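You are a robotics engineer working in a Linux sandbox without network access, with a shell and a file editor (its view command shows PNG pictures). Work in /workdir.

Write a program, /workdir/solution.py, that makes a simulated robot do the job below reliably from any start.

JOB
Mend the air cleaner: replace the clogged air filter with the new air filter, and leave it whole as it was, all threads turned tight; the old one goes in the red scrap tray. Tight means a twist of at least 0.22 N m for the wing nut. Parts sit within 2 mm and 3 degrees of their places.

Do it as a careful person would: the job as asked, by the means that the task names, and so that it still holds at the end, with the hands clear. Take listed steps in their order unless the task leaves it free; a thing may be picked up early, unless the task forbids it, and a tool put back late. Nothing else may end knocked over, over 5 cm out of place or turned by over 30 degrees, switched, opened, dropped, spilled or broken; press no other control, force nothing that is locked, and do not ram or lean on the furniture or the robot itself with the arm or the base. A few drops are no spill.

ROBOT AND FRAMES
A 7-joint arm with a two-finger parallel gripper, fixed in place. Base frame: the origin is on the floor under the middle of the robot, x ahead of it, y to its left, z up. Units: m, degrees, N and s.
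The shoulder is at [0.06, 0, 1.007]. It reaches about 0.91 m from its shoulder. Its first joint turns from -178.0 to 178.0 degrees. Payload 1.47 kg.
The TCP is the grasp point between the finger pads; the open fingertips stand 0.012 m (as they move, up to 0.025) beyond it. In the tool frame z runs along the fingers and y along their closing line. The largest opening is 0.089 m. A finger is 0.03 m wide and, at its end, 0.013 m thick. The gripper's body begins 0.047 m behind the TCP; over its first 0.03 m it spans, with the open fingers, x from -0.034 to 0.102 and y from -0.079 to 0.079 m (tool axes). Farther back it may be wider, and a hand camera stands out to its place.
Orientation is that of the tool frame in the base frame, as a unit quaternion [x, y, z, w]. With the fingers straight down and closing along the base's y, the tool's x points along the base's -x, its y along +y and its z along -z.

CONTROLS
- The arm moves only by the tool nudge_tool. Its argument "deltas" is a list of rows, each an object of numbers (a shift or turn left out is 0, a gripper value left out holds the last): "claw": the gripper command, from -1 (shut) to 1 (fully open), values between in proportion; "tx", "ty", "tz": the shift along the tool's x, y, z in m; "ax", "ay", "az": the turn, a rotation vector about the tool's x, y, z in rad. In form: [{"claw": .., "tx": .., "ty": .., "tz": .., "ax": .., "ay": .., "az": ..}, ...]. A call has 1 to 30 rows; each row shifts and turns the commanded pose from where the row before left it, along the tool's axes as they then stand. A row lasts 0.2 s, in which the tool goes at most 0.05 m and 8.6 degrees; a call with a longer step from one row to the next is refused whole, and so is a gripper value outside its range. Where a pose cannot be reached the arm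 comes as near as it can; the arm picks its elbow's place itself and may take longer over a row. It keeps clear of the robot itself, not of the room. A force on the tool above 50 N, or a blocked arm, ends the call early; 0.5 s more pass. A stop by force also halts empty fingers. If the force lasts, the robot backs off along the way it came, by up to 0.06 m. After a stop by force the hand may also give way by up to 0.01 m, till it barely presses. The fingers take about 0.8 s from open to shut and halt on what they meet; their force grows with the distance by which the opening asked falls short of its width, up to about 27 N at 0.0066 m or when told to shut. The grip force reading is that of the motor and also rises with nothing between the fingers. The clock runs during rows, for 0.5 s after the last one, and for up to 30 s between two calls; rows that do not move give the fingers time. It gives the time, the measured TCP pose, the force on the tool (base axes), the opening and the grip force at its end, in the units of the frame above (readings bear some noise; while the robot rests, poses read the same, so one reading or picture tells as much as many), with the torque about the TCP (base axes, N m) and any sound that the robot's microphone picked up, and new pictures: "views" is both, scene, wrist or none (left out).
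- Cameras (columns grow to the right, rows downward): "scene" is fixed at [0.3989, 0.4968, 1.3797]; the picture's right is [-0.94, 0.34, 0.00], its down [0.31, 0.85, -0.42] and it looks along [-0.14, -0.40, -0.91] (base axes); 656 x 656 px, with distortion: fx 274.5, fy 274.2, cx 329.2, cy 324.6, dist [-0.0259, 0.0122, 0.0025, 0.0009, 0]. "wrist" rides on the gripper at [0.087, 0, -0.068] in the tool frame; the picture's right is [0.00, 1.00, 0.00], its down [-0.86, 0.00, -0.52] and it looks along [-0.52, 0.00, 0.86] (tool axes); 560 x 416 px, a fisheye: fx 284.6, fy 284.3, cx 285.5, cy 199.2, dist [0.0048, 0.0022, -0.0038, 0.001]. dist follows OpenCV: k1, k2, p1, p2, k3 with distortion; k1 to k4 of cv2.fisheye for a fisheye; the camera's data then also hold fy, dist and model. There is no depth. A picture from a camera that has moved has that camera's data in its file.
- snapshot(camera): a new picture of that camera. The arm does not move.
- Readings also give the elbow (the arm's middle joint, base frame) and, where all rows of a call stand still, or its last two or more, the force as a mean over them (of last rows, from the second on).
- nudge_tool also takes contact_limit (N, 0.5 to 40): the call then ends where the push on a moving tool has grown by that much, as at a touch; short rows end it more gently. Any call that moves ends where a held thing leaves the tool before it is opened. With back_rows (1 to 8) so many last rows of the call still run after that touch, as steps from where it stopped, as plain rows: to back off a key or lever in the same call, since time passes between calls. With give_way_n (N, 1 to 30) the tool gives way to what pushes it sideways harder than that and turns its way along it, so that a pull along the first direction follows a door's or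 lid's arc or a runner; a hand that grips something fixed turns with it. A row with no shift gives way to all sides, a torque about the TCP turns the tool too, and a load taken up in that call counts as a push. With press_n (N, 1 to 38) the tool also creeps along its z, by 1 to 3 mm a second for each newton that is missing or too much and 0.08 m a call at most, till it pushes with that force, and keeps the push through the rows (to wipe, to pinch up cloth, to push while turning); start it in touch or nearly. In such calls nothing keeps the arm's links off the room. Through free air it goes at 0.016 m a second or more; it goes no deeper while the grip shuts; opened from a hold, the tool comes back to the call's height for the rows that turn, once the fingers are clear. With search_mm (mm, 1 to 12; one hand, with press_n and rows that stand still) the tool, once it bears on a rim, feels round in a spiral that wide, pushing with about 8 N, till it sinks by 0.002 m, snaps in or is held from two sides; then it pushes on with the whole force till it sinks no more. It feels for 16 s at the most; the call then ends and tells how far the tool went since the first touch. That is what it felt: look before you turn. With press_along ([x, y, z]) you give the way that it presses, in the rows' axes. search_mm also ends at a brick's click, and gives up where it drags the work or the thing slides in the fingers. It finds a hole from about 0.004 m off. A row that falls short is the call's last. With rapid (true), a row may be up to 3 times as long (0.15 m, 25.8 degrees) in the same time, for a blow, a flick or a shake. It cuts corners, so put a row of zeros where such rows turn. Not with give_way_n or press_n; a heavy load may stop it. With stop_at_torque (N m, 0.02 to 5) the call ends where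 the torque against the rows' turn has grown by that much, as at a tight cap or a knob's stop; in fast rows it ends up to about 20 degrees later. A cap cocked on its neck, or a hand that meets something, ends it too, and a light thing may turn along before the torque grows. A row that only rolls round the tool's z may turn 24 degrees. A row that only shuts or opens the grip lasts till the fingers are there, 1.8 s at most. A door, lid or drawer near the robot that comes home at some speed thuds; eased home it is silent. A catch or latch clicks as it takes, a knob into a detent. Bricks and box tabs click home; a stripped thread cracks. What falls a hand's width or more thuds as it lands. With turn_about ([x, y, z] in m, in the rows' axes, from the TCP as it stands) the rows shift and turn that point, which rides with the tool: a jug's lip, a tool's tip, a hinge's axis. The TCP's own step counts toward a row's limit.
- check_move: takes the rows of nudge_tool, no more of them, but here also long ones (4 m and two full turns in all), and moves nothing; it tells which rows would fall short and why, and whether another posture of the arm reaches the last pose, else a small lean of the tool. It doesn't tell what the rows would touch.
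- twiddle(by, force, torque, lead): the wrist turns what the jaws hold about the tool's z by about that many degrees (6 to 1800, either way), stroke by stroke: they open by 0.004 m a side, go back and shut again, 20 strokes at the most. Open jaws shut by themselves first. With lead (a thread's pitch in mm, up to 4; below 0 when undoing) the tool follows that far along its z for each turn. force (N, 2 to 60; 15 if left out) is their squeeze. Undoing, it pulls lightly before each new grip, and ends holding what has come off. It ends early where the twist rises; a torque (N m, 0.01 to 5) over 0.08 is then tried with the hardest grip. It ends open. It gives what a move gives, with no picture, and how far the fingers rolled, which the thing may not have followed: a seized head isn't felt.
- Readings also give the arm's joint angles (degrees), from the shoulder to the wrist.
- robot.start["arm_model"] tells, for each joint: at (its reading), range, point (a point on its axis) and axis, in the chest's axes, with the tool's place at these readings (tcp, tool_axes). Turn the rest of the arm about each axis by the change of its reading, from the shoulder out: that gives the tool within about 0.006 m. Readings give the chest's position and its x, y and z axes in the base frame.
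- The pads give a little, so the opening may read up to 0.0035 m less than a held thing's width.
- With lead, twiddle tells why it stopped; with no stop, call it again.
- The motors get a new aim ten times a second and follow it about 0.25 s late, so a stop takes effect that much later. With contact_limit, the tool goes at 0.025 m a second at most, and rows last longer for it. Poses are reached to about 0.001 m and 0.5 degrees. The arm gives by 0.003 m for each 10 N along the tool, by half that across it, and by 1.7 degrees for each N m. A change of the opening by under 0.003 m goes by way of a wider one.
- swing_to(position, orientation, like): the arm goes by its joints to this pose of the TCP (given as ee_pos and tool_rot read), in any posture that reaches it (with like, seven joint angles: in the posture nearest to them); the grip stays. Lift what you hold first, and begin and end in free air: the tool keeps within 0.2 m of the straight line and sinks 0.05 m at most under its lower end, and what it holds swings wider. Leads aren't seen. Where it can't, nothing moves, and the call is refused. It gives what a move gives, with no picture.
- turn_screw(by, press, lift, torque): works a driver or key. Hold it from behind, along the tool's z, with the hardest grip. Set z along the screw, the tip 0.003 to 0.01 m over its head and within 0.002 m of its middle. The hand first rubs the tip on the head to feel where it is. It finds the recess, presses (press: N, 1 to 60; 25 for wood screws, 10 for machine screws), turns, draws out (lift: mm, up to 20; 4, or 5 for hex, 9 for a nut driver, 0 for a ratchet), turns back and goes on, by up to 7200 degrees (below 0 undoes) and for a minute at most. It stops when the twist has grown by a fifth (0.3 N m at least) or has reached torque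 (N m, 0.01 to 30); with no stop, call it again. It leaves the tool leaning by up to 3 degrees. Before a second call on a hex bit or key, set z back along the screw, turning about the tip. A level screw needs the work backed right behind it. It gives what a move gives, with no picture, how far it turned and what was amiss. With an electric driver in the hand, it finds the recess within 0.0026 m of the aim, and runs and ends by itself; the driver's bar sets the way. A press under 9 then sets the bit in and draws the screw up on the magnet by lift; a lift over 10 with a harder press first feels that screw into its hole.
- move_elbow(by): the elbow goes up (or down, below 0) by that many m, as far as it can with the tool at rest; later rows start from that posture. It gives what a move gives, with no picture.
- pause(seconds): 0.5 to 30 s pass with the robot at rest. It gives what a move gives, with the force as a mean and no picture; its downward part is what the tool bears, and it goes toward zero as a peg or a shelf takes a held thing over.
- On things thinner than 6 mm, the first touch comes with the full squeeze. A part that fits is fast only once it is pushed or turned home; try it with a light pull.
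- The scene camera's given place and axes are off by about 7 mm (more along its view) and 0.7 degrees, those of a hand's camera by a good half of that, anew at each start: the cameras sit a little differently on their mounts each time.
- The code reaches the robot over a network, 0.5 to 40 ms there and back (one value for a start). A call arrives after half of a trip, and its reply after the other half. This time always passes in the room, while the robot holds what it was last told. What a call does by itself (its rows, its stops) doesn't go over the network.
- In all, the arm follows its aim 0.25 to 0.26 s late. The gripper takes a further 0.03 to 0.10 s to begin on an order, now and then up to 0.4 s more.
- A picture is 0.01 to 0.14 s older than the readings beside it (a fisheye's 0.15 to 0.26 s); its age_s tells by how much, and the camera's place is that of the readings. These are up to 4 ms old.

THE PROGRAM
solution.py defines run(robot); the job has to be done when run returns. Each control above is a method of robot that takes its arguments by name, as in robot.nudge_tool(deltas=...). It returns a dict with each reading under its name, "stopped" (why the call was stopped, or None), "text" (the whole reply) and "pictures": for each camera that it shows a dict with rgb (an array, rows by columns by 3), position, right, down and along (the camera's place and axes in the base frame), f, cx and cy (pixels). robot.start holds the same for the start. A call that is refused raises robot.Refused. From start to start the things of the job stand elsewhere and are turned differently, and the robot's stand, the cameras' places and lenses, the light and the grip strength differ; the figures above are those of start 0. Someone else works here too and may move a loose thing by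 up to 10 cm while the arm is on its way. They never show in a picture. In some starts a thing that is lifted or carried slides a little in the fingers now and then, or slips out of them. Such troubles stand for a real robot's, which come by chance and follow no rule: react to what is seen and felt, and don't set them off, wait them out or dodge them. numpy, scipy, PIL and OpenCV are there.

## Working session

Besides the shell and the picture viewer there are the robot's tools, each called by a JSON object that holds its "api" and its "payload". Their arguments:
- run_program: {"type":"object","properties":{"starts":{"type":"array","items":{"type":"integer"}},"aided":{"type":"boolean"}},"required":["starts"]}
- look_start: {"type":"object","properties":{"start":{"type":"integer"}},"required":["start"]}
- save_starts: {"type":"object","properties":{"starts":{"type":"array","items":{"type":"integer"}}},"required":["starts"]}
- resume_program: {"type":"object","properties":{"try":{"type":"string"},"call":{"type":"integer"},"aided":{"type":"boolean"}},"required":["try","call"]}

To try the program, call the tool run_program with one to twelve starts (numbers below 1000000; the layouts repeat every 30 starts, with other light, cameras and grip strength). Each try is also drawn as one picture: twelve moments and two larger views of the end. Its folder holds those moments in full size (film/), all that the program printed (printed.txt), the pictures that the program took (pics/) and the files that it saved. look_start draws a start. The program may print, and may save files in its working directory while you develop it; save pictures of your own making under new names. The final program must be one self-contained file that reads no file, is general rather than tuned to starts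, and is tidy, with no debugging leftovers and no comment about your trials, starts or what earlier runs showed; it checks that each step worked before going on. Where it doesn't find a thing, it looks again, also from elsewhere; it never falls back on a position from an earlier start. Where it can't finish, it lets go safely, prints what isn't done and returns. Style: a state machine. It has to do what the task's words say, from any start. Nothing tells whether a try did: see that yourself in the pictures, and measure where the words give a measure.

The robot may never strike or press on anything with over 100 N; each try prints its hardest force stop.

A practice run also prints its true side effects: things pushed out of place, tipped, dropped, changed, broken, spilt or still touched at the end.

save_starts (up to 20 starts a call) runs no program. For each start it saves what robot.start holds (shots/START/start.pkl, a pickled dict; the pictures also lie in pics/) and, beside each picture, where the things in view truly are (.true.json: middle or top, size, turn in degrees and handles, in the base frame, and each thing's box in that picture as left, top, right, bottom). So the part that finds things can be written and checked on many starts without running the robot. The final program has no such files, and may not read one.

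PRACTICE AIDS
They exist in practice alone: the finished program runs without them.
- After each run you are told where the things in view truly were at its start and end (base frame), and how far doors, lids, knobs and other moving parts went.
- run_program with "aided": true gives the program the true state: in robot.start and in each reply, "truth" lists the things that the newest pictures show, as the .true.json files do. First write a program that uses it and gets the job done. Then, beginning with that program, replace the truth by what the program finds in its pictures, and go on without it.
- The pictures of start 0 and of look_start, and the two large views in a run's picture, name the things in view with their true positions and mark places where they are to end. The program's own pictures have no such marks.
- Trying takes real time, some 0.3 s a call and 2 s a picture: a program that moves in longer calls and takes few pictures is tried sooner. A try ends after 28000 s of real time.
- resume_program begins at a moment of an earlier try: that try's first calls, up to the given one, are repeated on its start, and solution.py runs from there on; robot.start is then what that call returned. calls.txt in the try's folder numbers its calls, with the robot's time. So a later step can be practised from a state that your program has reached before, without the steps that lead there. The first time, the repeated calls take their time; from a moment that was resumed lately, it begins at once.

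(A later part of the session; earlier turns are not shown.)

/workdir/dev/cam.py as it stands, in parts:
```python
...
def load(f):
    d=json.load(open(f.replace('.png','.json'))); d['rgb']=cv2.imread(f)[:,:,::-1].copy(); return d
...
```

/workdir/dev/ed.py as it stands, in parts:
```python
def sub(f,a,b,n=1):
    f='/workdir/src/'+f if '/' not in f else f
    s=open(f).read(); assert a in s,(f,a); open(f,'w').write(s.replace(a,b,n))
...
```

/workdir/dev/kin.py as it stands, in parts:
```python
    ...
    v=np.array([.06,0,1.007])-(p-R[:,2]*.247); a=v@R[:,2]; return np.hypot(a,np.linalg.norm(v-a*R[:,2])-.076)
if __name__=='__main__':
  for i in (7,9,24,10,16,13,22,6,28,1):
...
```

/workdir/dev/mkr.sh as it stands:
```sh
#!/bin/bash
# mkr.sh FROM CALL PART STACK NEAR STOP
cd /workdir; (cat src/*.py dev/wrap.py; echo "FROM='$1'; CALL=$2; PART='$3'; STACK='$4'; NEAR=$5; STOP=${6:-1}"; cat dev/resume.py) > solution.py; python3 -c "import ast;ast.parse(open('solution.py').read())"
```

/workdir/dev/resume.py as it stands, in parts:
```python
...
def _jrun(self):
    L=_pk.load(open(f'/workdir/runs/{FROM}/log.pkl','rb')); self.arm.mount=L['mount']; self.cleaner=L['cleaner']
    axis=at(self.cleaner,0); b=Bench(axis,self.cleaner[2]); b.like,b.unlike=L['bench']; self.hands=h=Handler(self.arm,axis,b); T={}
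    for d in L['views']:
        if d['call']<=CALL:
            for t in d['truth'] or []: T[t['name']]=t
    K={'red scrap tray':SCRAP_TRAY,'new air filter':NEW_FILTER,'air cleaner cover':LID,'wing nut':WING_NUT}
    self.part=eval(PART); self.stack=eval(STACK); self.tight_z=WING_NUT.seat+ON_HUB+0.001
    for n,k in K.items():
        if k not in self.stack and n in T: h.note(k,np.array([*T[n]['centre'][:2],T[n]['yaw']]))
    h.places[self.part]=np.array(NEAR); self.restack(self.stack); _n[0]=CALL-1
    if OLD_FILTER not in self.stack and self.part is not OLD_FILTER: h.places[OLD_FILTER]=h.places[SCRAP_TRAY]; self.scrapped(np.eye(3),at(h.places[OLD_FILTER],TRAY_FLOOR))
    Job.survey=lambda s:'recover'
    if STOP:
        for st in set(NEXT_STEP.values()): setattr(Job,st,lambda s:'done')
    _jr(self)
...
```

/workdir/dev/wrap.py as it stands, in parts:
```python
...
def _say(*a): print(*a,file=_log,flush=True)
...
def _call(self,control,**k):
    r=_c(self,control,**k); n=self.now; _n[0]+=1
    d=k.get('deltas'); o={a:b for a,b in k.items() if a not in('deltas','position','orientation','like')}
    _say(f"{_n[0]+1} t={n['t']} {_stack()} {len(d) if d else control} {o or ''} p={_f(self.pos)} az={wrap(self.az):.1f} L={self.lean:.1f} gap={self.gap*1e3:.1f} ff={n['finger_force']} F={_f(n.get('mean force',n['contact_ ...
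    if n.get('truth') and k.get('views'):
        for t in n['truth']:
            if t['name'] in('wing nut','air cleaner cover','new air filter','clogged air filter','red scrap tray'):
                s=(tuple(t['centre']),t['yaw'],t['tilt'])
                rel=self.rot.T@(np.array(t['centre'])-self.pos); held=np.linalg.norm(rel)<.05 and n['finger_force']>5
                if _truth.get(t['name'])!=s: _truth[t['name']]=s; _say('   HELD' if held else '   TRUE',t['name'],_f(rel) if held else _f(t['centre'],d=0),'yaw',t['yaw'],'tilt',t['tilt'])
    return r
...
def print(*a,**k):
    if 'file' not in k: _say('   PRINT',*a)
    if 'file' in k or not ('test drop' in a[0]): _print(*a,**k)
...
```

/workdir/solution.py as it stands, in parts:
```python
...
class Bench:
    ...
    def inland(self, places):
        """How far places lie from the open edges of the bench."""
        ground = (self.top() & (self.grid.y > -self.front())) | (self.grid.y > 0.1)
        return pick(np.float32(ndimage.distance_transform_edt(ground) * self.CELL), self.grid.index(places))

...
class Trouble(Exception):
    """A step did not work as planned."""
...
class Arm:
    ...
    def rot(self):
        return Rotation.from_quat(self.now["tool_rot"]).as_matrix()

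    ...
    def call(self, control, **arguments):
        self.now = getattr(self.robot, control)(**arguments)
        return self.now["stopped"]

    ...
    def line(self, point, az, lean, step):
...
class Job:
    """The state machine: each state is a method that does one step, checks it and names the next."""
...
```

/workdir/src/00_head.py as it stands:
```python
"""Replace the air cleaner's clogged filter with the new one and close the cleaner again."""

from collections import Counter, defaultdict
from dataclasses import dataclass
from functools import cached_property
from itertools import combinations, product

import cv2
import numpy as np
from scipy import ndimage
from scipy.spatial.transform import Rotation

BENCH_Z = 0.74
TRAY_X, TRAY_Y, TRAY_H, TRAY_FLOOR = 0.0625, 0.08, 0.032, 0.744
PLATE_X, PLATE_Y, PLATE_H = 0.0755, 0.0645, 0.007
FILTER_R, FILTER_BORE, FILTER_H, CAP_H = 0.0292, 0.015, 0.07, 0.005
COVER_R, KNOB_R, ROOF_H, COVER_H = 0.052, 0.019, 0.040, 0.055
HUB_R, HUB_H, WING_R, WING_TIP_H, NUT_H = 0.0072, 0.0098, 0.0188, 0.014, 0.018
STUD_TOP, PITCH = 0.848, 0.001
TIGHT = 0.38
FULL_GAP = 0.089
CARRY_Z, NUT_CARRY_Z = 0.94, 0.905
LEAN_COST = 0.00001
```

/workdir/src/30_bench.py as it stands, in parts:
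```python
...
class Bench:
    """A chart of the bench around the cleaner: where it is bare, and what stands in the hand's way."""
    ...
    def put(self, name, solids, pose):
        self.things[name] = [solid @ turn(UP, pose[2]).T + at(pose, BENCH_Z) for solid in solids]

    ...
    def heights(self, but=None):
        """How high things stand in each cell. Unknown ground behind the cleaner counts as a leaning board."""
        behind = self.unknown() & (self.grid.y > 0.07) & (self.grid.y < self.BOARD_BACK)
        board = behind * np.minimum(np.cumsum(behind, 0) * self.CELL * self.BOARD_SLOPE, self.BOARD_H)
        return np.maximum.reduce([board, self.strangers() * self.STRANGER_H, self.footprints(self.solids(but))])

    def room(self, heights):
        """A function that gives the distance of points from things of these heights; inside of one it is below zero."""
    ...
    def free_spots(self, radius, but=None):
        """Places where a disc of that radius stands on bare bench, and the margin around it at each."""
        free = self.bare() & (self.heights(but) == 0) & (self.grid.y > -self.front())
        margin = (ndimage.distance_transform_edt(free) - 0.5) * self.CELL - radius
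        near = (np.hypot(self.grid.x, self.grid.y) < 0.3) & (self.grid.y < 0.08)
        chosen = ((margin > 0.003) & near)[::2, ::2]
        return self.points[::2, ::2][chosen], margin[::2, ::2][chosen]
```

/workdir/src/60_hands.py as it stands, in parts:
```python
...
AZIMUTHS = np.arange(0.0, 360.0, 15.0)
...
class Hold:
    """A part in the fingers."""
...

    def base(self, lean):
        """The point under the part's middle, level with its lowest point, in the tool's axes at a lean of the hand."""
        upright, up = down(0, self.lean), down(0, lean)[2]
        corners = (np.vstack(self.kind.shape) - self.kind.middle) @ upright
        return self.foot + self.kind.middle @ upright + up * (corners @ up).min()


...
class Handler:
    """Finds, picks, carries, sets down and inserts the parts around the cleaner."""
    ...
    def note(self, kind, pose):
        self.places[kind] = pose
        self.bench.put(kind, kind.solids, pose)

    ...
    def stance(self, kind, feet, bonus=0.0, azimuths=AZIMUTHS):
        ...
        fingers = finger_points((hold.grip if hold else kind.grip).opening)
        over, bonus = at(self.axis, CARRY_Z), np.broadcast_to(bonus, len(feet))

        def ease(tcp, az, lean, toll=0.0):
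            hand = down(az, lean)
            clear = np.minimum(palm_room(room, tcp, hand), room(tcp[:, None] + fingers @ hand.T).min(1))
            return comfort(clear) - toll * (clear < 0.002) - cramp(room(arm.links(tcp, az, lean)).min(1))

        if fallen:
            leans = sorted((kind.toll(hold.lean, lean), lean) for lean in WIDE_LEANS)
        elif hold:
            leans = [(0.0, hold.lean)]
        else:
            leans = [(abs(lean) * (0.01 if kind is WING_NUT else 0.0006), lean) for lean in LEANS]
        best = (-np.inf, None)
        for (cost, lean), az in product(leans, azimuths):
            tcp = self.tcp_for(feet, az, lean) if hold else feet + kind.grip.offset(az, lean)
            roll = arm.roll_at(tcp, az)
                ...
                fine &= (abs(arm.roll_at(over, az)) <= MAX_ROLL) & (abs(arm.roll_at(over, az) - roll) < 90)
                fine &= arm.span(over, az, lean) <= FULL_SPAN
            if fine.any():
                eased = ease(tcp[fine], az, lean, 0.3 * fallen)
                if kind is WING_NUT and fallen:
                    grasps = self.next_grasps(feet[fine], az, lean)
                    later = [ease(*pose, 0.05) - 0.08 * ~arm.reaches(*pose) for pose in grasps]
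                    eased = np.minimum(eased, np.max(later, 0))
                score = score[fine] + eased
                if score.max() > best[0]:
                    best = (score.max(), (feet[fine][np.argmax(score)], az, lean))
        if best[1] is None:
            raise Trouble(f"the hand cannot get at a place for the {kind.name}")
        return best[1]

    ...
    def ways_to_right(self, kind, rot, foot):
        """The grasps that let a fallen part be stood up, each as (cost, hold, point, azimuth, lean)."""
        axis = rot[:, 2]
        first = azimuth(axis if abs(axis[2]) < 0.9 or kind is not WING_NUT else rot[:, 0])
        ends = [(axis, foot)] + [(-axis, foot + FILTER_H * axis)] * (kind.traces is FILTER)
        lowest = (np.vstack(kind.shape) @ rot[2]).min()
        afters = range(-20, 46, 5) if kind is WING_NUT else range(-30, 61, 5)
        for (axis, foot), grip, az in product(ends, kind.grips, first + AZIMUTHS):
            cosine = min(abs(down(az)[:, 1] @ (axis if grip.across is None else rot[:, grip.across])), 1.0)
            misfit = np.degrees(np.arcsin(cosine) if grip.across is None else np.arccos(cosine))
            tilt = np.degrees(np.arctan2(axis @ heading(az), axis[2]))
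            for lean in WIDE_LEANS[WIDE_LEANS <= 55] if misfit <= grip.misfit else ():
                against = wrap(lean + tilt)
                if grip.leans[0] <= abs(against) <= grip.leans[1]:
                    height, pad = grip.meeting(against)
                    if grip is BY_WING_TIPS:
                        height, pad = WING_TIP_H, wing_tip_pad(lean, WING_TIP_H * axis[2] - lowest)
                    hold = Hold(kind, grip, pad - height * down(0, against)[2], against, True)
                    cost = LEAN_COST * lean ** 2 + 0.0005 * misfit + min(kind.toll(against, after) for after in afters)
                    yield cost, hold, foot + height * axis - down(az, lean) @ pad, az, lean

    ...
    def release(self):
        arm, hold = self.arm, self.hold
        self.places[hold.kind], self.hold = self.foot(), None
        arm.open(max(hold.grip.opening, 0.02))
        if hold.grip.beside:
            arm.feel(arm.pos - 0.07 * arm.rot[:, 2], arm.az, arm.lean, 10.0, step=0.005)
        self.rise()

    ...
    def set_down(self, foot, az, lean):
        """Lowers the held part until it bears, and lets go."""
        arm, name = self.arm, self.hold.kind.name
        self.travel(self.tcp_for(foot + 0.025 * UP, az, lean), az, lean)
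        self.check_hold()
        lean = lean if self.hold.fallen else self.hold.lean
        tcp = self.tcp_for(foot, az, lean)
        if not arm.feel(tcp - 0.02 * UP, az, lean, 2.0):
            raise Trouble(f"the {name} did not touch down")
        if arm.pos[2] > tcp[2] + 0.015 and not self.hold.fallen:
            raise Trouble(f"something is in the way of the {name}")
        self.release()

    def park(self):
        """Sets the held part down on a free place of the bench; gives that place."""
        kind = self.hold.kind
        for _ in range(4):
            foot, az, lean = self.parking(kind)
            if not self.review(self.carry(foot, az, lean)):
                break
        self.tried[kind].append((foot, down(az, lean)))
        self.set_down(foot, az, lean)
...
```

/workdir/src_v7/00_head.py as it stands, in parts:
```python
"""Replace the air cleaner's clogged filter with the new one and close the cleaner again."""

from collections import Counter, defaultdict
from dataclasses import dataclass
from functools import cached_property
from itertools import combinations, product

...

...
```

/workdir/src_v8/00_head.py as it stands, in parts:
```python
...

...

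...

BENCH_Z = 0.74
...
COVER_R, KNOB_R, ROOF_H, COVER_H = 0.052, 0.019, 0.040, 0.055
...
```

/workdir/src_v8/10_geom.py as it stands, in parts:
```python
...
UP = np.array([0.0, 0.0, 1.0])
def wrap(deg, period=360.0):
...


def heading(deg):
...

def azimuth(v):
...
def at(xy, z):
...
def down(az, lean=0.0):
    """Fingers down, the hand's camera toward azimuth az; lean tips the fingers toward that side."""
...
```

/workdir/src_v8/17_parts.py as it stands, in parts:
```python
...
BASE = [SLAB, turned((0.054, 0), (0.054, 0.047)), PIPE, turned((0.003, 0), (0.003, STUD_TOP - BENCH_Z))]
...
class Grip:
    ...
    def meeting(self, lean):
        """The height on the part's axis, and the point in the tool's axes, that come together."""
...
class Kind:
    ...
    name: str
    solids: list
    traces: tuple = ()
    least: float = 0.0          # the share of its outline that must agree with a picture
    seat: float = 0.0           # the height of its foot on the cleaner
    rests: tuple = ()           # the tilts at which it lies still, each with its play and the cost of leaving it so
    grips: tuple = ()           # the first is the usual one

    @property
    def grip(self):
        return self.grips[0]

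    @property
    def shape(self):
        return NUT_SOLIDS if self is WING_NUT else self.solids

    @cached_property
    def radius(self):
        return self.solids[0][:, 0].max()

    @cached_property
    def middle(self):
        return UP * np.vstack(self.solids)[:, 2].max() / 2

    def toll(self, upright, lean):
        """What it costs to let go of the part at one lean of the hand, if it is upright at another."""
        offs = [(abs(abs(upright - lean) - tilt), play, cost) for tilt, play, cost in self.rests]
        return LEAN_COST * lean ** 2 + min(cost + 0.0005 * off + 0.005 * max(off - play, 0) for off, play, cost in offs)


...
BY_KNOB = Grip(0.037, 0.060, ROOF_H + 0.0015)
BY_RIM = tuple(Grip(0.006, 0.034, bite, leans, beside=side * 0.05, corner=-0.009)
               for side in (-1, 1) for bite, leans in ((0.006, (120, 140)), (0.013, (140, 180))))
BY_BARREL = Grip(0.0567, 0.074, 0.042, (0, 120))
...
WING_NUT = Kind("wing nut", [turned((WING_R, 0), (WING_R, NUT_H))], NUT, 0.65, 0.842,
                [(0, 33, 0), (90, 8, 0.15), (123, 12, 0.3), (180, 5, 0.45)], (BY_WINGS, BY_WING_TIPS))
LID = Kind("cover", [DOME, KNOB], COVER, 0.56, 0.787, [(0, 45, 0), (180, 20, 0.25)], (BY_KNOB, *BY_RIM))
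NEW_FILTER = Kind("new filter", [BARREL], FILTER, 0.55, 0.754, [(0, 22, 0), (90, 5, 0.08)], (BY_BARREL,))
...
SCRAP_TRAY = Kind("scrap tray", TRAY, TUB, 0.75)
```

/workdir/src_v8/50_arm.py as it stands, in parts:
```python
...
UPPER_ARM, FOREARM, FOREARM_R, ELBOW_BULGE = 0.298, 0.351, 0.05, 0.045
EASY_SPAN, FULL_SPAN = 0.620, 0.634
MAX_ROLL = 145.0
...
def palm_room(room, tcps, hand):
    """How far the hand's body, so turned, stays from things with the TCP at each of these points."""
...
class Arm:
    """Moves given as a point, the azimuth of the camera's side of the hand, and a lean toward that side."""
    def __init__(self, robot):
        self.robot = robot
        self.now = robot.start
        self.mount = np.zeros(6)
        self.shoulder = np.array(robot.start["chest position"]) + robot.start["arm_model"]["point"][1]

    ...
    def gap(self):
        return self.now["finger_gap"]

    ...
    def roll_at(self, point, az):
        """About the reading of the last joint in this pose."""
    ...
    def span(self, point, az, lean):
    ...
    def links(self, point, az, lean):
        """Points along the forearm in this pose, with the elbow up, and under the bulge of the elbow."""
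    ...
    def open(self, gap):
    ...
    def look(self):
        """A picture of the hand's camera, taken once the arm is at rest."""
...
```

```bash
cd /workdir && cat src/00_head.py | sed -n 10,23p; cat dev/drops.py; echo ------; cat dev/inject.py dev/mki.sh; echo -----; cat src/30_bench.py; nproc
```

```text
from scipy import ndimage
from scipy.spatial.transform import Rotation

BENCH_Z = 0.74
TRAY_X, TRAY_Y, TRAY_H, TRAY_FLOOR = 0.0625, 0.08, 0.032, 0.744
PLATE_X, PLATE_Y, PLATE_H = 0.0755, 0.0645, 0.007
FILTER_R, FILTER_BORE, FILTER_H, CAP_H = 0.0292, 0.015, 0.07, 0.005
COVER_R, KNOB_R, ROOF_H, COVER_H = 0.052, 0.019, 0.040, 0.055
HUB_R, HUB_H, WING_R, WING_TIP_H, NUT_H = 0.0072, 0.0098, 0.0188, 0.014, 0.018
STUD_TOP, PITCH = 0.848, 0.001
TIGHT = 0.38
FULL_GAP = 0.089
CARRY_Z, NUT_CARRY_Z = 0.94, 0.905
LEAN_COST = 0.00001

# ---- data collection: drop every part at an awkward spot
def run(robot):
    job=Job(robot); arm=job.arm
    rng=np.random.default_rng(int(abs(robot.start['pictures']['scene']['position'][0])*1e7)%100000)
    def drop(lo,hi,side,name):
        hands=job.hands; hands.rise(); yaw=job.cleaner[2]
        way=heading(yaw+(0 if side>0 else 180)+rng.uniform(-35,35)); d=rng.uniform(lo,hi); out=rng.random()<.5 or side>0
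        az,lean=arm.az,arm.lean
        p=at(hands.tcp_for(hands.axis+way*d,az),CARRY_Z); v=way*(1 if out else -1)
        hands.travel(arm.within_reach(p-v*0.04,az,lean),az,lean)
        rows=arm.line(arm.within_reach(p+v*0.02,az,lean),az,lean,0.021); rows[1]['claw']=2*(arm.gap+0.009)/FULL_GAP-1
        arm.rows(rows+[{}]*3); hands.hold=None; arm.open(0.02)
        _say('DROP',name,round(d*1e3))
        for roll in (-70,0,70):
            point=at(hands.axis+way*d,0.98); az=arm.bearing(point)-roll; lean=arm.least_lean(point,az)
            arm.go(at(arm.pos,0.98)) if arm.pos[2]<.96 else 0
            arm.go(arm.within_reach(point,az,lean),az,lean); arm.look(); _views[-1]['drop']=(name,point,{getattr(k,'name',k):s for k,s in hands.bench.things.items()})
    def step(f):
        try: f()
        except (Trouble,robot.Refused) as e: print('trouble',str(e)[:50]); job.hands.hold=None; arm.open(min(arm.gap+.02,.088)); job.hands.rise()
    try:
        job.survey(); job.measure(); job.chart(); hands=job.hands
        job.unscrew()
        step(lambda:(hands.lift(),drop(0.0,0.06,rng.choice([-1,1]),'wing nut')))
        step(lambda:job.remove_cover())
        def old():
            _, az, lean = hands.stance(OLD_FILTER, at(hands.places[SCRAP_TRAY], TRAY_FLOOR)[None], but=SCRAP_TRAY)
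            hands.grasp(OLD_FILTER, at(hands.axis, FILTER_SEAT), az, lean); hands.lift(); drop(0.03,0.16,1,'clogged air filter')
        step(old)
        step(lambda:(hands.pick(NEW_FILTER),drop(0.005,0.09,-1,'new air filter')))
        step(lambda:(hands.pick(LID),drop(0.005,0.11,-1,'air cleaner cover')))
    except Exception: _say(_tb.format_exc()); print(_tb.format_exc()[-300:])
    finally:
        for v in _views: v['picture']={k:x for k,x in v['picture'].items() if k!='rgb'}
        _pk.dump(dict(views=_views,cleaner=job.cleaner,mount=job.arm.mount,bench=job.hands and (job.hands.bench.like,job.hands.bench.unlike)),open('log.pkl','wb'))
------

# ---- practice: let go of parts on purpose at awkward spots
_rng=[None]; _done=set()
_carry=Handler.carry
def _carry2(self,foot,az,lean):
    arm,hold=self.arm,self.hold
    if _rng[0] is None: _rng[0]=np.random.default_rng(int(abs(self.axis[0])*1e8)%100000+SEED)
    rng=_rng[0]; back=flat(foot,self.axis)<0.01; key=(hold.kind.name,back)
    if not hold.fallen and key not in _done and key in DROPS:
        _done.add(key); lo,hi=DROPS[key]; d=rng.uniform(lo,hi)
        other=arm.pos if back else foot; way=heading(azimuth(at(other,0)-self.axis)); v=-way if back else way
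        p=at(self.tcp_for(self.axis+way*d,arm.az),CARRY_Z)
        if d<0.006:
            p=self.tcp_for(at(self.axis+way*d,STUD_TOP+rng.uniform(.005,.04)),arm.az); self.travel(arm.within_reach(p,arm.az,lean),arm.az,lean)
            arm.robot.nudge_tool(deltas=[{'claw':2*(arm.gap+0.009)/FULL_GAP-1},{},{}])
        else:
            self.travel(arm.within_reach(p-v*min(0.04,0.04 if back else d),arm.az,lean),arm.az,lean)
            rows=arm.line(arm.within_reach(p+v*0.02,arm.az,lean),arm.az,lean,0.021); rows[min(1,len(rows)-1) if back or d>.03 else 0]['claw']=2*(arm.gap+0.009)/FULL_GAP-1
            arm.robot.nudge_tool(deltas=rows+[{}]*3)
        _n[0]+=1; arm.rows([{}]); _say('DROP',key,round(d*1e3)); raise Slip('test drop')
    return _carry(self,foot,az,lean)
Handler.carry=_carry2
#!/bin/bash
# mki.sh SEED 'DROPS dict'
cd /workdir; (cat src/*.py dev/wrap.py; echo "SEED=$1"; echo "DROPS=$2"; cat dev/inject.py) > solution.py; python3 -c "import ast;ast.parse(open('solution.py').read())"
-----


# ---------------------------------------------------------------- the bench

class Bench:
    """A chart of the bench around the cleaner: where it is bare, and what stands in the hand's way."""

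    CELL = 0.005
    BOARD_SLOPE, BOARD_H, BOARD_BACK, STRANGER_H = 2.0, 0.27, 0.36, 0.135

    def __init__(self, axis, yaw):
        self.grid = Grid(axis, 0.48, self.CELL, yaw)
        self.points = self.grid.points(BENCH_Z)
        self.like, self.unlike = np.zeros((2, *self.grid.x.shape))
        self.things = {}

    def put(self, name, solids, pose):
        self.things[name] = [solid @ turn(UP, pose[2]).T + at(pose, BENCH_Z) for solid in solids]

    def solids(self, but=None):
        return [solid for name, solids in self.things.items() if name != but for solid in solids]

    def tint(self, view):
        """The picture's tint and its brightness as a third channel, counted from those of the bench."""
        x, y = self.grid.x, self.grid.y
        known = self.bare() if self.like.any() else (np.hypot(x, y) < 0.14) & (y < 0.06)
        points = self.points[known]
        points = points[view.shows(points, self.solids())]
        tint = np.dstack([view.tint, np.log(view.rgb[..., 1] + 8.0)])
        usual = np.median(view.sample(tint, points) if len(points) else tint.reshape(-1, 3), 0)
        return cv2.GaussianBlur(tint, (0, 0), 1.5) - usual

    def mark(self, kind, view):
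        """Gives the view an image of the patches that have the colour of a part."""
        red, blue, light = np.moveaxis(self.tint(view), -1, 0)
        if kind is WING_NUT:
            view.marks = view.brass * view.beside(self.things.get(NEW_FILTER, []))
        elif kind is NEW_FILTER:
            caps = view.red * view.beside(self.things[SCRAP_TRAY])
            view.marks = np.maximum(view.brass, caps) * ramp(light, -1.0, -0.6)
        elif kind is OLD_FILTER:
            brown = ramp(red, 0.08, 0.16) * ramp(-red, -0.8, -0.65) * ramp(blue, -0.45, -0.3)
            view.marks = without_lines(brown * ramp(0.6 * red - light, 0.22, 0.45), 5)
        else:
            grey = ramp(blue, 0.025, 0.06) * ramp(-blue, -0.3, -0.2) * ramp(-red, -0.14, -0.08)
            view.marks = without_lines(grey * ramp(light, -1.0, -0.7), 9)

    def chart(self, views):
        tints = [self.tint(view) for view in views]
        self.like, self.unlike = np.zeros((2, *self.grid.x.shape))
        for view, tint in zip(views, tints):
            seen = view.shows(self.points, self.solids())
            seen &= np.linalg.norm(view.project(self.points) - view.middle, axis=-1) < 0.95 * view.focal[0]
            red, blue, _ = np.moveaxis(view.sample(tint, self.points), -1, 0)
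            like = (abs(red + 0.8 * blue) < 0.04 + 0.1 * np.maximum(red - blue, 0)) & (abs(red - blue - 0.12) < 0.2)
            self.like += seen & like
            self.unlike += seen & ~like

    def bare(self):
        bare = ndimage.median_filter(self.like > 0.7 * self.unlike, 3)
        labels = ndimage.label(ndimage.binary_opening(bare, iterations=2))[0]
        return ndimage.binary_propagation(labels == np.argmax(np.bincount(labels[labels > 0])), mask=bare)

    def top(self):
        """The cells of the bench's top, bare or not."""
        cells = np.argwhere(self.bare())[:, ::-1].astype(np.int32)
        return cv2.fillConvexPoly(np.zeros(self.like.shape, np.uint8), cv2.convexHull(cells), 1) > 0

    def holds(self, places):
        """Whether places lie over the open bench, the cleaner or the tray."""
        own = self.bare() | (self.footprints(self.solids()) > 0)
        near = ndimage.distance_transform_edt(~own) * self.CELL < 0.045
        return pick((near & self.top()).astype(np.float32), self.grid.index(places)) > 0.5

    def footprints(self, solids):
        heights = np.zeros(self.like.shape)
        for solid in solids:
            corners = cv2.convexHull(np.round(self.grid.index(solid) * 16).astype(np.int32))
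            mask = cv2.fillConvexPoly(np.zeros(heights.shape, np.uint8), corners, 1, shift=4)
            heights = np.maximum(heights, mask * (solid[:, 2].max() - BENCH_Z))
        return heights

    def unknown(self):
        return ndimage.binary_opening((self.unlike > 0) & ~self.bare(), iterations=2)

    def strangers(self):
        """The cells around things on the bench that belong to other work."""
        return ndimage.binary_dilation(self.unknown() & self.top() & (self.grid.x < -0.3), iterations=5)

    def heights(self, but=None):
        """How high things stand in each cell. Unknown ground behind the cleaner counts as a leaning board."""
        behind = self.unknown() & (self.grid.y > 0.07) & (self.grid.y < self.BOARD_BACK)
        board = behind * np.minimum(np.cumsum(behind, 0) * self.CELL * self.BOARD_SLOPE, self.BOARD_H)
        return np.maximum.reduce([board, self.strangers() * self.STRANGER_H, self.footprints(self.solids(but))])

    def room(self, heights):
        """A function that gives the distance of points from things of these heights; inside of one it is below zero."""
        free = (np.arange(70) + 0.5) * self.CELL > heights[..., None]
        outside, inside = ndimage.distance_transform_edt(free), ndimage.distance_transform_cdt(~free)
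        distance = np.where(free, outside - 0.5, 0.5 - inside) * self.CELL

        def measure(points):
            layers = (points[..., 2:] - BENCH_Z) / self.CELL - 0.5
            cells = np.concatenate([self.grid.index(points)[..., ::-1], layers], -1)
            return ndimage.map_coordinates(distance, np.moveaxis(cells, -1, 0), order=1, mode="nearest")
        return measure

    def room_at(self, place, heights):
        """As room, but the tray's thin walls count as thick on the side away from a place."""
        walls, middle = self.footprints(self.things[SCRAP_TRAY]), tuple(self.grid.index(place))
        stretches = (cv2.getRotationMatrix2D(middle, 0, scale) for scale in np.arange(1, 3, 0.05))
        thick = [cv2.warpAffine(walls, stretch, walls.shape, flags=cv2.INTER_NEAREST) for stretch in stretches]
        return self.room(np.maximum.reduce([heights] + thick))

    def front(self):
        """How far the bench reaches out in front of the cleaner; the floor beyond it can be of a like colour."""
        rows = self.grid.y[:, 0]
        beyond = (rows < -PLATE_Y) & (self.unknown()[:, abs(self.grid.x[0]) < 0.2].mean(1) > 0.35)
        return -rows[beyond].max(initial=rows[0])

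    def inland(self, places):
        """How far places lie from the open edges of the bench."""
        ground = (self.top() & (self.grid.y > -self.front())) | (self.grid.y > 0.1)
        return pick(np.float32(ndimage.distance_transform_edt(ground) * self.CELL), self.grid.index(places))

    def free_spots(self, radius, but=None):
        """Places where a disc of that radius stands on bare bench, and the margin around it at each."""
        free = self.bare() & (self.heights(but) == 0) & (self.grid.y > -self.front())
        margin = (ndimage.distance_transform_edt(free) - 0.5) * self.CELL - radius
        near = (np.hypot(self.grid.x, self.grid.y) < 0.3) & (self.grid.y < 0.08)
        chosen = ((margin > 0.003) & near)[::2, ::2]
        return self.points[::2, ::2][chosen], margin[::2, ::2][chosen]
2
```

```bash
cd /workdir && cat > dev/flip.py <<'E'
import sys,glob,pickle,time
exec(''.join(open(f).read() for f in sorted(glob.glob('/workdir/src/*.py'))))
class R: start={'chest position':[0,0,1.007],'arm_model':{'point':[None,np.array([0.06,0,0])]},'finger_gap':0.009}
def build(run,stack=(NEW_FILTER,)):
    L=pickle.load(open(f'/workdir/runs/{run}/log.pkl','rb')); axis=at(L['cleaner'],0); b=Bench(axis,L['cleaner'][2]); b.like,b.unlike=L['bench']
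    h=Handler(Arm(R),axis,b); T={}
    for d in L['views']:
        for t in d['truth'] or []:
            if t['name']=='wing nut' and t['centre'][2]>0.76: continue
            if t['name']=='air cleaner cover' and t['centre'][2]>0.775: continue
            T.setdefault(t['name'],t)
    for n,k in {'red scrap tray':SCRAP_TRAY,'wing nut':WING_NUT}.items():
        if n in T: h.note(k,np.array([*T[n]['centre'][:2],T[n]['yaw']]))
    b.put('cleaner',BASE+[s+(k.seat-BENCH_Z)*UP for k in stack for s in k.solids],L['cleaner'])
    return h,T
def best_room(h,feet,poses):
    arm=h.arm; room=h.bench.room(h.bench.heights(LID)); out=np.full(len(feet),-1.0)
    clear=lambda p: np.minimum(room(p),p[...,2]-BENCH_Z)
    for off,az,lean in poses:
        tcp=feet+off; hand=down(az,lean)
        ok=(abs(arm.roll_at(tcp,az))<=MAX_ROLL)&(arm.span(tcp,az,lean)<=EASY_SPAN)
        if not ok.any(): continue
        t=tcp[ok]
        c=np.minimum.reduce([palm_room(clear,t-d*hand[:,2],hand) for d in (0,.065)]+[clear(arm.links(t,az,lean)).min(1)-FOREARM_R+0.01])
        out[ok]=np.maximum(out[ok],c)
    return out
if __name__=='__main__':
  for run in sorted(glob.glob('/workdir/runs/060_*')):
    h,T=build(run.split('/')[-1]); spots,m=h.bench.free_spots(LID.radius,LID); line=f'{run[-3:]} n={len(spots)}'
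    for lean in (-45,-50,-55):
        poses=[]
        for g in (BY_RIM[0],BY_RIM[2]):
            height,pad=g.meeting(180+lean)
            poses+=[((COVER_H-height)*UP-down(az,lean)@pad,az,lean) for az in AZIMUTHS]
        line+=f' | pick{lean}: {(best_room(h,spots,poses)>0.004).sum()}'
    for lean in (65,70,75,80):
        poses=[]
        for g in (BY_RIM[0],BY_RIM[2]):
            height,pad=g.meeting(125); hold=Hold(LID,g,pad-height*down(0,125)[2],125,True)
            poses+=[(-down(az,lean)@hold.base(lean),az,lean) for az in AZIMUTHS]
        line+=f' | put{lean}: {(best_room(h,spots,poses)>0.004).sum()}'
    print(line, np.round(poses[0][0]*1000))
E
time python3 dev/flip.py; grep -n "def tips" -A4 src/10_geom.py; grep -n "def down" -A6 src/10_geom.py
```

```text
210 n=46 | pick-45: 46 | pick-50: 30 | pick-55: 0 | put65: 46 | put70: 46 | put75: 46 | put80: 0 [-35. -50.  38.]
214 n=21 | pick-45: 21 | pick-50: 21 | pick-55: 0 | put65: 21 | put70: 21 | put75: 21 | put80: 0 [-35. -50.  38.]
218 n=125 | pick-45: 56 | pick-50: 19 | pick-55: 0 | put65: 0 | put70: 0 | put75: 0 | put80: 0 [-35. -50.  38.]
222 n=20 | pick-45: 20 | pick-50: 20 | pick-55: 0 | put65: 20 | put70: 20 | put75: 20 | put80: 0 [-35. -50.  38.]
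227 n=26 | pick-45: 26 | pick-50: 26 | pick-55: 0 | put65: 26 | put70: 26 | put75: 26 | put80: 0 [-35. -50.  38.]
228 n=33 | pick-45: 33 | pick-50: 33 | pick-55: 0 | put65: 33 | put70: 33 | put75: 21 | put80: 0 [-35. -50.  38.]
229 n=57 | pick-45: 57 | pick-50: 53 | pick-55: 0 | put65: 57 | put70: 57 | put75: 57 | put80: 0 [-35. -50.  38.]
230 n=108 | pick-45: 57 | pick-50: 51 | pick-55: 0 | put65: 0 | put70: 0 | put75: 0 | put80: 0 [-35. -50.  38.]
232 n=146 | pick-45: 6 | pick-50: 3 | pick-55: 0 | put65: 0 | put70: 0 | put75: 0 | put80: 0 [-35. -50.  38.]
234 n=57 | pick-45: 4 | pick-50: 1 | pick-55: 0 | put65: 0 | put70: 0 | put75: 0 | put80: 0 [-35. -50.  38.]
235 n=39 | pick-45: 39 | pick-50: 39 | pick-55: 0 | put65: 39 | put70: 39 | put75: 39 | put80: 0 [-35. -50.  38.]
239 n=126 | pick-45: 126 | pick-50: 126 | pick-55: 0 | put65: 126 | put70: 126 | put75: 126 | put80: 0 [-35. -50.  38.]
40:def tips(gap):
41-    """How far the fingertips stand beyond the TCP."""
42-    return float(np.interp(gap, [0.0, 0.04, 0.06, FULL_GAP], [0.0245, 0.024, 0.021, 0.012]))
43-
44-
34:def down(az, lean=0.0):
35-    """Fingers down, the hand's camera toward azimuth az; lean tips the fingers toward that side."""
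36-    x = heading(az)
37-    return np.column_stack([x, np.cross(-UP, x), -UP]) @ turn([0, 1, 0], lean)
38-
39-
40-def tips(gap):
real	1m19.101s
user	1m9.507s
sys	0m8.924s
```

```bash
cd /workdir && cat > /tmp/f2.py <<'E'
import sys; sys.argv=['x']
src=open('/workdir/dev/flip.py').read().split("if __name__")[0]; exec(src)
for run in ('060_start218','060_start230','060_start232','060_start234'):
    h,T=build(run); arm=h.arm; spots,m=h.bench.free_spots(LID.radius,LID); room=h.bench.room(h.bench.heights(LID))
    clear=lambda p: np.minimum(room(p),p[...,2]-BENCH_Z); R_=h.bench.grid.rot
    print(run,'axis',np.round(h.axis[:2],2),'shoulder in bench',np.round((arm.shoulder-h.axis)@R_,2)[:2],'spots x',np.round(((spots-h.axis)@R_)[:,0].min(),2),np.round(((spots-h.axis)@R_)[:,0].max(),2))
    for lean in (50,55,60,65):
        rows=[]
        for g in (BY_RIM[0],BY_RIM[2]):
            height,pad=g.meeting(120); hold=Hold(LID,g,pad-height*down(0,120)[2],120,True)
            for az in AZIMUTHS:
                t=spots-down(az,lean)@hold.base(lean); hand=down(az,lean)
                sp=FULL_SPAN-arm.span(t,az,lean); pr=palm_room(clear,t,hand); lk=clear(arm.links(t,az,lean)).min(1)-FOREARM_R+0.01
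                ok=abs(arm.roll_at(t,az))<=MAX_ROLL
                w=np.where(ok,np.minimum.reduce([sp,pr,lk]),-1); i=np.argmax(w)
                rows.append((w[i],(w>0.002).sum(),round(wrap(az-azimuth(R_[:,0]))),np.round((spots[i]-h.axis)@R_,2)[:2],*np.round([sp[i],pr[i],lk[i]],3)))
        rows.sort(key=lambda r:-r[0]); print('  ',lean,[r[1:] for r in rows[:2]])
E
time python3 /tmp/f2.py | sed 's/np.float64//g; s/np.int64//g; s/array//g'
```

```text
060_start218 axis [ 0.27 -0.6 ] shoulder in bench [0.28 0.57] spots x -0.29 -0.13
   50 [((57), 180, ([-0.23, -0.03]), (0.083), (0.022), (0.022)), ((15), 165, ([-0.28,  0.02]), (0.056), (0.041), (0.017))]
   55 [((29), 180, ([-0.24, -0.02]), (0.089), (0.013), (0.012)), ((9), 165, ([-0.29,  0.04]), (0.069), (0.019), (0.011))]
   60 [((1), 165, ([-0.28,  0.02]), (0.057), (0.006), (0.002)), ((1), 180, ([-0.25, -0.01]), (0.094), (0.005), (0.002))]
   65 [((0), 180, ([-0.25,  0.  ]), (0.102), (-0.006), (-0.006)), ((0), 165, ([-0.29,  0.04]), (0.067), (-0.009), (-0.006))]
060_start230 axis [ 0.62 -0.28] shoulder in bench [0.28 0.56] spots x -0.29 -0.13
   50 [((26), 165, ([-0.27,  0.02]), (0.074), (0.027), (0.025)), ((55), -180, ([-0.24, -0.04]), (0.082), (0.027), (0.022))]
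   55 [((18), 165, ([-0.27,  0.02]), (0.076), (0.023), (0.018)), ((29), -180, ([-0.25, -0.04]), (0.08), (0.014), (0.013))]
   60 [((8), 165, ([-0.28,  0.04]), (0.087), (0.011), (0.008)), ((1), -180, ([-0.26, -0.02]), (0.093), (0.005), (0.002))]
   65 [((0), 165, ([-0.28,  0.06]), (0.102), (-0.003), (-0.004)), ((0), -180, ([-0.27, -0.01]), (0.096), (-0.005), (-0.008))]
060_start232 axis [0.7  0.17] shoulder in bench [0.34 0.57] spots x -0.29 -0.13
   50 [((13), 179, ([-0.21, -0.02]), (0.068), (0.012), (0.01)), ((1), -166, ([-0.19, -0.07]), (0.066), (0.007), (0.003))]
   55 [((0), 179, ([-0.22, -0.02]), (0.066), (0.002), (0.001)), ((0), -166, ([-0.19, -0.07]), (0.07), (-0.006), (-0.005))]
   60 [((0), 179, ([-0.22, -0.01]), (0.076), (-0.008), (-0.006)), ((0), 164, ([-0.27,  0.03]), (0.036), (0.003), (-0.013))]
   65 [((0), 164, ([-0.27,  0.03]), (0.035), (-0.019), (-0.017)), ((0), 179, ([-0.23, -0.01]), (0.07), (-0.019), (-0.019))]
060_start234 axis [ 0.62 -0.23] shoulder in bench [0.23 0.56] spots x -0.28 -0.13
   50 [((6), 165, ([-0.2 ,  0.06]), (0.065), (0.017), (0.018)), ((12), -165, ([-0.15, -0.07]), (0.068), (0.014), (0.014))]
   55 [((1), 180, ([-0.28,  0.07]), (0.098), (0.032), (0.007)), ((1), 150, ([-0.28,  0.07]), (0.079), (0.007), (0.024))]
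   60 [((1), 150, ([-0.28,  0.07]), (0.075), (0.003), (0.014)), ((1), 180, ([-0.28,  0.07]), (0.099), (0.011), (0.002))]
   65 [((0), -165, ([-0.14, -0.08]), (0.065), (0.001), (-0.007)), ((0), 150, ([-0.28,  0.07]), (0.071), (-0.009), (0.003))]
real	0m8.776s
user	0m8.287s
sys	0m0.616s
```

```bash
cd /workdir && cp -r src src_v9 && grep -n "rests\|\.toll(\|beside" src/*.py | cut -c1-170; cat dev/wrap.py; cat dev/ed.py; cat runs/063_start266/pics/298_wrist.json | head -c 600; echo; sed -n 225,262p runs/063_start266/calls.txt | tr '\n' ';'
```

```text
src/10_geom.py:95:    def beside(self, solids):
src/17_parts.py:40:    beside: float = 0.0         # from the fingers' middle to the part's axis
src/17_parts.py:48:                np.array([-aside, self.beside, tips(self.width) - deeper]))
src/17_parts.py:65:    rests: tuple = ()           # the tilts at which it lies still, each with its play and the cost of leaving it so
src/17_parts.py:86:        offs = [(abs(abs(upright - lean) - tilt), play, cost) for tilt, play, cost in self.rests]
src/17_parts.py:93:BY_RIM = tuple(Grip(0.006, 0.034, bite, leans, beside=side * 0.05, corner=-0.009)
src/30_bench.py:37:            view.marks = view.brass * view.beside(self.things.get(NEW_FILTER, []))
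src/30_bench.py:39:            caps = view.red * view.beside(self.things[SCRAP_TRAY])
src/60_hands.py:106:            leans = sorted((kind.toll(hold.lean, lean), lean) for lean in WIDE_LEANS)
src/60_hands.py:328:                    cost = LEAN_COST * lean ** 2 + 0.0005 * misfit + min(kind.toll(against, after) for after in afters)
src/60_hands.py:336:        top, least = azimuth(rot[:, 2 if tilt < 155 else 1]), max(WING_NUT.toll(tilt, 0) - 0.06, 0.09)
src/60_hands.py:462:        if hold.grip.beside:
src/70_job.py:31:        self.nut_left = False                       # it has fallen beside the cleaner and waits until the cover is off
src/70_job.py:90:        """Finds the scrap tray and the cleaner beside it with the hand's camera."""


# ---- development logging
import pickle as _pk, traceback as _tb, inspect as _ins, time as _time
_log=open('log.txt','w'); _views=[]; _n=[0]; _truth={}
def _say(*a): print(*a,file=_log,flush=True)
def _f(v,k=1e3,d=1): return '['+' '.join(f'{x*k:.{d}f}' for x in v)+']'
def _stack(): return '/'.join(f.function for f in _ins.stack(0)[2:12][::-1] if f.function not in('run','rows','call','<module>','_call','_run_code','_run_module_code','run_path','_run_module_as_main','_look','_fit','<listcomp>','_lift2','_rel2','_carry2'))
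_c=Arm.call
def _call(self,control,**k):
    r=_c(self,control,**k); n=self.now; _n[0]+=1
    d=k.get('deltas'); o={a:b for a,b in k.items() if a not in('deltas','position','orientation','like')}
    _say(f"{_n[0]+1} t={n['t']} {_stack()} {len(d) if d else control} {o or ''} p={_f(self.pos)} az={wrap(self.az):.1f} L={self.lean:.1f} gap={self.gap*1e3:.1f} ff={n['finger_force']} F={_f(n.get('mean force',n['contact_force']),1)} Tz={n['ft_torque'][2]} q3={n['joint angles'][2]:.0f} q7={n['joint angles'][6]:.0f}",('STOP '+r[:90]) if r else '', ('HEARD '+str(n['heard'])) if n.get('heard') else '')
    if n.get('truth') and k.get('views'):
        for t in n['truth']:
            if t['name'] in('wing nut','air cleaner cover','new air filter','clogged air filter','red scrap tray'):
                s=(tuple(t['centre']),t['yaw'],t['tilt'])
                rel=self.rot.T@(np.array(t['centre'])-self.pos); held=np.linalg.norm(rel)<.05 and n['finger_force']>5
                if _truth.get(t['name'])!=s: _truth[t['name']]=s; _say('   HELD' if held else '   TRUE',t['name'],_f(rel) if held else _f(t['centre'],d=0),'yaw',t['yaw'],'tilt',t['tilt'])
    return r
Arm.call=_call
_l=Arm.look
def _look(self):
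    v=_l(self); _views.append(dict(call=_n[0]+1,where=_stack(),picture=v.picture,fingers=v.fingers,mount=self.mount,pos=self.pos,rot=self.rot,gap=self.gap,truth=self.now.get('truth'))); return v
Arm.look=_look
_fit0=fit
def fit(place,sights,guess,spread,reaches):
    x,q=_fit0(place,sights,guess,spread,reaches)
    if q>.3 and 'find_fallen' not in _stack(): _say('   fit','/'.join(_stack().split('/')[-2:]),np.round(x,4).tolist(),round(q,2))
    return x,q
_ff=find_fallen
def find_fallen(kind,views,bench,around):
    r=_ff(kind,views,bench,around); c=r[1]+r[0]@kind.middle
    for d in _views[-3:]: d['drop']=(kind.name,around,{getattr(k,'name',k):s for k,s in bench.things.items()})
    _say('   FOUND',kind.name,_f(c,d=0),'tilt',round(np.degrees(np.arccos(np.clip(r[0][2,2],-1,1)))),'toward',round(azimuth(r[0][:,2])),'merit',round(r[2],2),'from axis',round(flat(c,bench.grid.middle)*1e3)); return r
_lift=Handler.lift
def _lift2(self):
    h=self.hold
    if h.fallen: _say('   RESCUE',h.kind.name,'grip',(h.kind.grips+(BY_ENDS,)).index(h.grip),'against',round(h.lean),'lean',round(self.arm.lean),'gap',round(self.arm.gap*1e3,1))
    return _lift(self)
Handler.lift=_lift2
_rel=Handler.release
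def _rel2(self):
    if self.hold.fallen: _say('   LETGO lean',round(self.arm.lean),'of',round(self.hold.lean))
    return _rel(self)
Handler.release=_rel2
_print=print
def print(*a,**k):
    if 'file' not in k: _say('   PRINT',*a)
    if 'file' in k or not ('test drop' in a[0]): _print(*a,**k)
def run(robot):
    job=Job(robot)
    try: job.run()
    except Exception: _say(_tb.format_exc()); print(_tb.format_exc()[-400:])
    finally:
        for v in _views: v['picture']={k:x for k,x in v['picture'].items() if k!='rgb'}
        _pk.dump(dict(views=_views,cleaner=job.cleaner,mount=job.arm.mount,bench=job.hands and (job.hands.bench.like,job.hands.bench.unlike)),open('log.pkl','wb'))
def sub(f,a,b,n=1):
    f='/workdir/src/'+f if '/' not in f else f
    s=open(f).read(); assert a in s,(f,a); open(f,'w').write(s.replace(a,b,n))
def cut(f,a,b,new):
    f='/workdir/src/'+f if '/' not in f else f
    s=open(f).read(); i=s.index(a); j=s.index(b,i) if b else len(s); open(f,'w').write(s[:i]+new+s[j:])
{"position": [0.2506, 0.6986, 1.0077], "right": [0.9655, -0.2601, 0.0072], "down": [-0.2263, -0.8258, 0.5165], "along": [-0.1284, -0.5003, -0.8562], "f": 284.6, "cx": 285.5, "cy": 199.2, "fy": 284.3, "dist": [0.0048, 0.0022, -0.0038, 0.001], "model": "fisheye", "age_s": 0.195}
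225 378.3 s nudge_tool;226 379.5 s nudge_tool;227 380.3 s nudge_tool;228 381.5 s nudge_tool;229 382.6 s nudge_tool;230 383.7 s nudge_tool;231 387.1 s nudge_tool;232 387.9 s nudge_tool;233 389.1 s nudge_tool;234 391.6 s nudge_tool;235 393.1 s nudge_tool;236 397.0 s nudge_tool;237 398.3 s nudge_tool;238 399.0 s nudge_tool;239 404.4 s nudge_tool;240 405.1 s nudge_tool;241 407.3 s nudge_tool;242 408.4 s nudge_tool;243 409.6 s nudge_tool;244 411.5 s nudge_tool;245 412.6 s nudge_tool;246 413.7 s nudge_tool;247 414.9 s nudge_tool;248 416.4 s nudge_tool;249 417.1 s nudge_tool;250 419.0 s nudge_tool;251 420.7 s nudge_tool;252 421.4 s nudge_tool;253 423.6 s nudge_tool;254 424.7 s nudge_tool;255 426.2 s nudge_tool;256 426.9 s nudge_tool;257 430.1 s nudge_tool;258 431.4 s nudge_tool;259 432.1 s nudge_tool;260 435.3 s nudge_tool;261 436.0 s nudge_tool;262 439.1 s nudge_tool;
```

```bash
cd /workdir && python3 - <<'E'
exec(open('dev/ed.py').read())
sub('17_parts.py','''((0.006, (120, 140)), (0.013, (140, 180))))''','''((0.007, (120, 150)), (0.009, (150, 190))))''')
sub('17_parts.py','''[(0, 45, 0), (180, 20, 0.25)], (BY_KNOB''','''[(0, 45, 0)], (BY_KNOB''')
sub('60_hands.py','''    def base(self, lean):
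        """The point under the part's middle, level with its lowest point, in the tool's axes at a lean of the hand."""
        upright, up = down(0, self.lean), down(0, lean)[2]
        corners = (np.vstack(self.kind.shape) - self.kind.middle) @ upright
        return self.foot + self.kind.middle @ upright + up * (corners @ up).min()
''','''    @property
    def corners(self):
        return self.foot + np.vstack(self.kind.shape) @ down(0, self.lean)

    def rolling(self, lean):
        """How far the hand, at this lean, draws back to roll an overturned cover past its balance."""
        return 0.046 * np.radians(max(self.lean - lean - 40, 0))

    def base(self, lean):
        """The point where the part will come to lie, in the tool's axes as it touches down at a lean of the hand."""
        (ahead, _, up), middle = down(0, lean), self.foot + self.kind.middle @ down(0, self.lean)
        rolled = self.rolling(lean) + 0.036 if self.grip in BY_RIM else 0.0
        return middle + up * ((self.corners - middle) @ up).min() - ahead * rolled
''')
sub('60_hands.py','''        def ease(tcp, az, lean, toll=0.0):
''','''        rolled = fallen and hold.grip in BY_RIM

        def ease(tcp, az, lean, toll=0.0):
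''')
sub('60_hands.py','''        if fallen:
            leans = sorted(''','''        if rolled:
            leans = [(0.004 * (60 - lean), lean) for lean in range(60, 34, -5)]
        elif fallen:
            leans = sorted(''')
sub('60_hands.py','''                score = score[fine] + eased
''','''                if rolled:
                    body = room(tcp[fine][:, None] + hold.corners @ down(az, lean).T).min(1)
                    end = tcp[fine] - hold.rolling(lean) * heading(az) - 0.012 * UP
                    eased = np.minimum(eased, ease(end, az, lean, 0.3)) - 0.3 * (body < 0.004)
                    eased -= 0.3 * (self.bench.inland(feet[fine] + 0.08 * heading(az)) < 0.01)
                score = score[fine] + eased
''')
sub('60_hands.py','''                against = wrap(lean + tilt)
''','''                against = (lean + tilt) % 360 if grip in BY_RIM else wrap(lean + tilt)
''')
sub('60_hands.py','''        arm.open(max(hold.grip.opening, 0.02))
        if hold.grip.beside:
''','''        arm.open(max(hold.grip.opening, 0.02))
        if hold.grip in BY_RIM:
''')
sub('60_hands.py','''            raise Trouble(f"something is in the way of the {name}")
        self.release()
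''','''            raise Trouble(f"something is in the way of the {name}")
        if self.hold.grip in BY_RIM:
            self.roll_over()
        self.release()

    def roll_over(self):
        """Presses the overturned cover on the bench and draws back, so that it pivots in the fingers."""
        arm = self.arm
        rows = arm.line(arm.pos - self.hold.rolling(arm.lean) * heading(arm.az), arm.az, arm.lean, 0.0025)
        arm.call("nudge_tool", deltas=([{}] * 3 + rows)[:30], press_n=8.0, press_along=[float(v) for v in -arm.rot[2]])
''')
E
cat > dev/stub_survey.py <<'E'

Job.unscrew=lambda s:'done'
E
(cat src/*.py dev/wrap.py dev/stub_survey.py) > solution.py; python3 -m pyflakes solution.py | grep -v redefinition; grep -n "def turned" -A6 src/10_geom.py
```

```text
python3.13: No module named pyflakes
```

{"api": "run_program", "payload": {"starts": [266], "aided": true}}

```text
start 266: the program ran to its end; ended at 32 s after 16 calls; force stops 0; side effects: none; picture: runs/064_start266/film.png
truly, at the start (base frame, m): new air filter middle [0.454, 0.548, 0.775], turned 150.0 degrees; air cleaner cover middle [0.23, 0.615, 0.814], turned 180.0 degrees; wing nut middle [0.23, 0.615, 0.851], turned 180.0 degrees; scrap top [0.027, 0.603, 0.744], turned 163.0 degrees; red scrap tray middle [0.027, 0.603, 0.756], turned 163.0 degrees; air cleaner leaflet middle [0.239, 0.384, 0.873], turned -179.0 degrees
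truly, at the end (base frame, m): new air filter middle [0.454, 0.548, 0.775], turned 150.0 degrees; air cleaner cover middle [0.23, 0.615, 0.814], turned 180.0 degrees; wing nut middle [0.23, 0.615, 0.851], turned 180.0 degrees; scrap top [0.027, 0.603, 0.744], turned 163.0 degrees; air cleaner leaflet middle [0.239, 0.384, 0.873], turned -179.0 degrees; red scrap tray middle [0.027, 0.603, 0.756], turned 163.0 degrees; short socket wrench middle [0.62, 0.55, 0.807], turned -90.0 degrees; oil plunger middle [0.594, 0.68, 0.756], turned 180.0 degrees; rotor screw middle [0.632, 0.68, 0.755], turned 180.0 degrees
The air cleaner is mended.
```

```bash
cd /workdir && python3 - <<'E'
s=open('dev/resume.py').read()
s=s.replace("    K={'red scrap","    for t in self.robot.start.get('truth') or []: T[t['name']]=t\n    K={'red scrap")
s+='''
_ro=Handler.roll_over
def _ro2(self):
    self.arm.look(); _ro(self); _say('   ROLLED',self.arm.now['text'][:300].replace('\\n',' ')); self.arm.look()
Handler.roll_over=_ro2
'''
open('dev/resume.py','w').write(s)
E
dev/mkr.sh 064_start266 256 LID "(NEW_FILTER,)" "[0.36,0.72,0]" 3
```

```text
(no output)
```

{"api": "resume_program", "payload": {"try": "063_start266", "call": 256, "aided": true}}

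```text
start 266: the program ran to its end; ended at 442 s after 8 calls; force stops 0; side effects: none; picture: runs/065_start266/film.png
truly, at the start (base frame, m): new air filter middle [0.454, 0.548, 0.775], turned 150.0 degrees; air cleaner cover middle [0.23, 0.615, 0.814], turned 180.0 degrees; wing nut middle [0.23, 0.615, 0.851], turned 180.0 degrees; scrap top [0.027, 0.603, 0.744], turned 163.0 degrees; red scrap tray middle [0.027, 0.603, 0.756], turned 163.0 degrees; air cleaner leaflet middle [0.239, 0.384, 0.873], turned -179.0 degrees
truly, at the end (base frame, m): new air filter middle [0.23, 0.614, 0.789], turned 150.0 degrees; air cleaner cover middle [0.441, 0.656, 0.768], turned -178.0 degrees; wing nut middle [0.35, 0.616, 0.749], turned -150.0 degrees; clogged air filter middle [0.027, 0.601, 0.779], turned -180.0 degrees; scrap top [0.027, 0.603, 0.744], turned 163.0 degrees; air cleaner leaflet middle [0.239, 0.384, 0.873], turned -179.0 degrees; oil plunger middle [0.594, 0.68, 0.756], turned 180.0 degrees; short socket wrench middle [0.62, 0.55, 0.807], turned -90.0 degrees; rotor screw middle [0.632, 0.68, 0.755], turned 180.0 degrees; red scrap tray middle [0.027, 0.603, 0.756], turned 163.0 degrees; rotor screw middle [0.668, 0.68, 0.755], turned 180.0 degrees; rotor screw middle [0.704, 0.68, 0.755], turned 180.0 degrees
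The air cleaner is mended.
```

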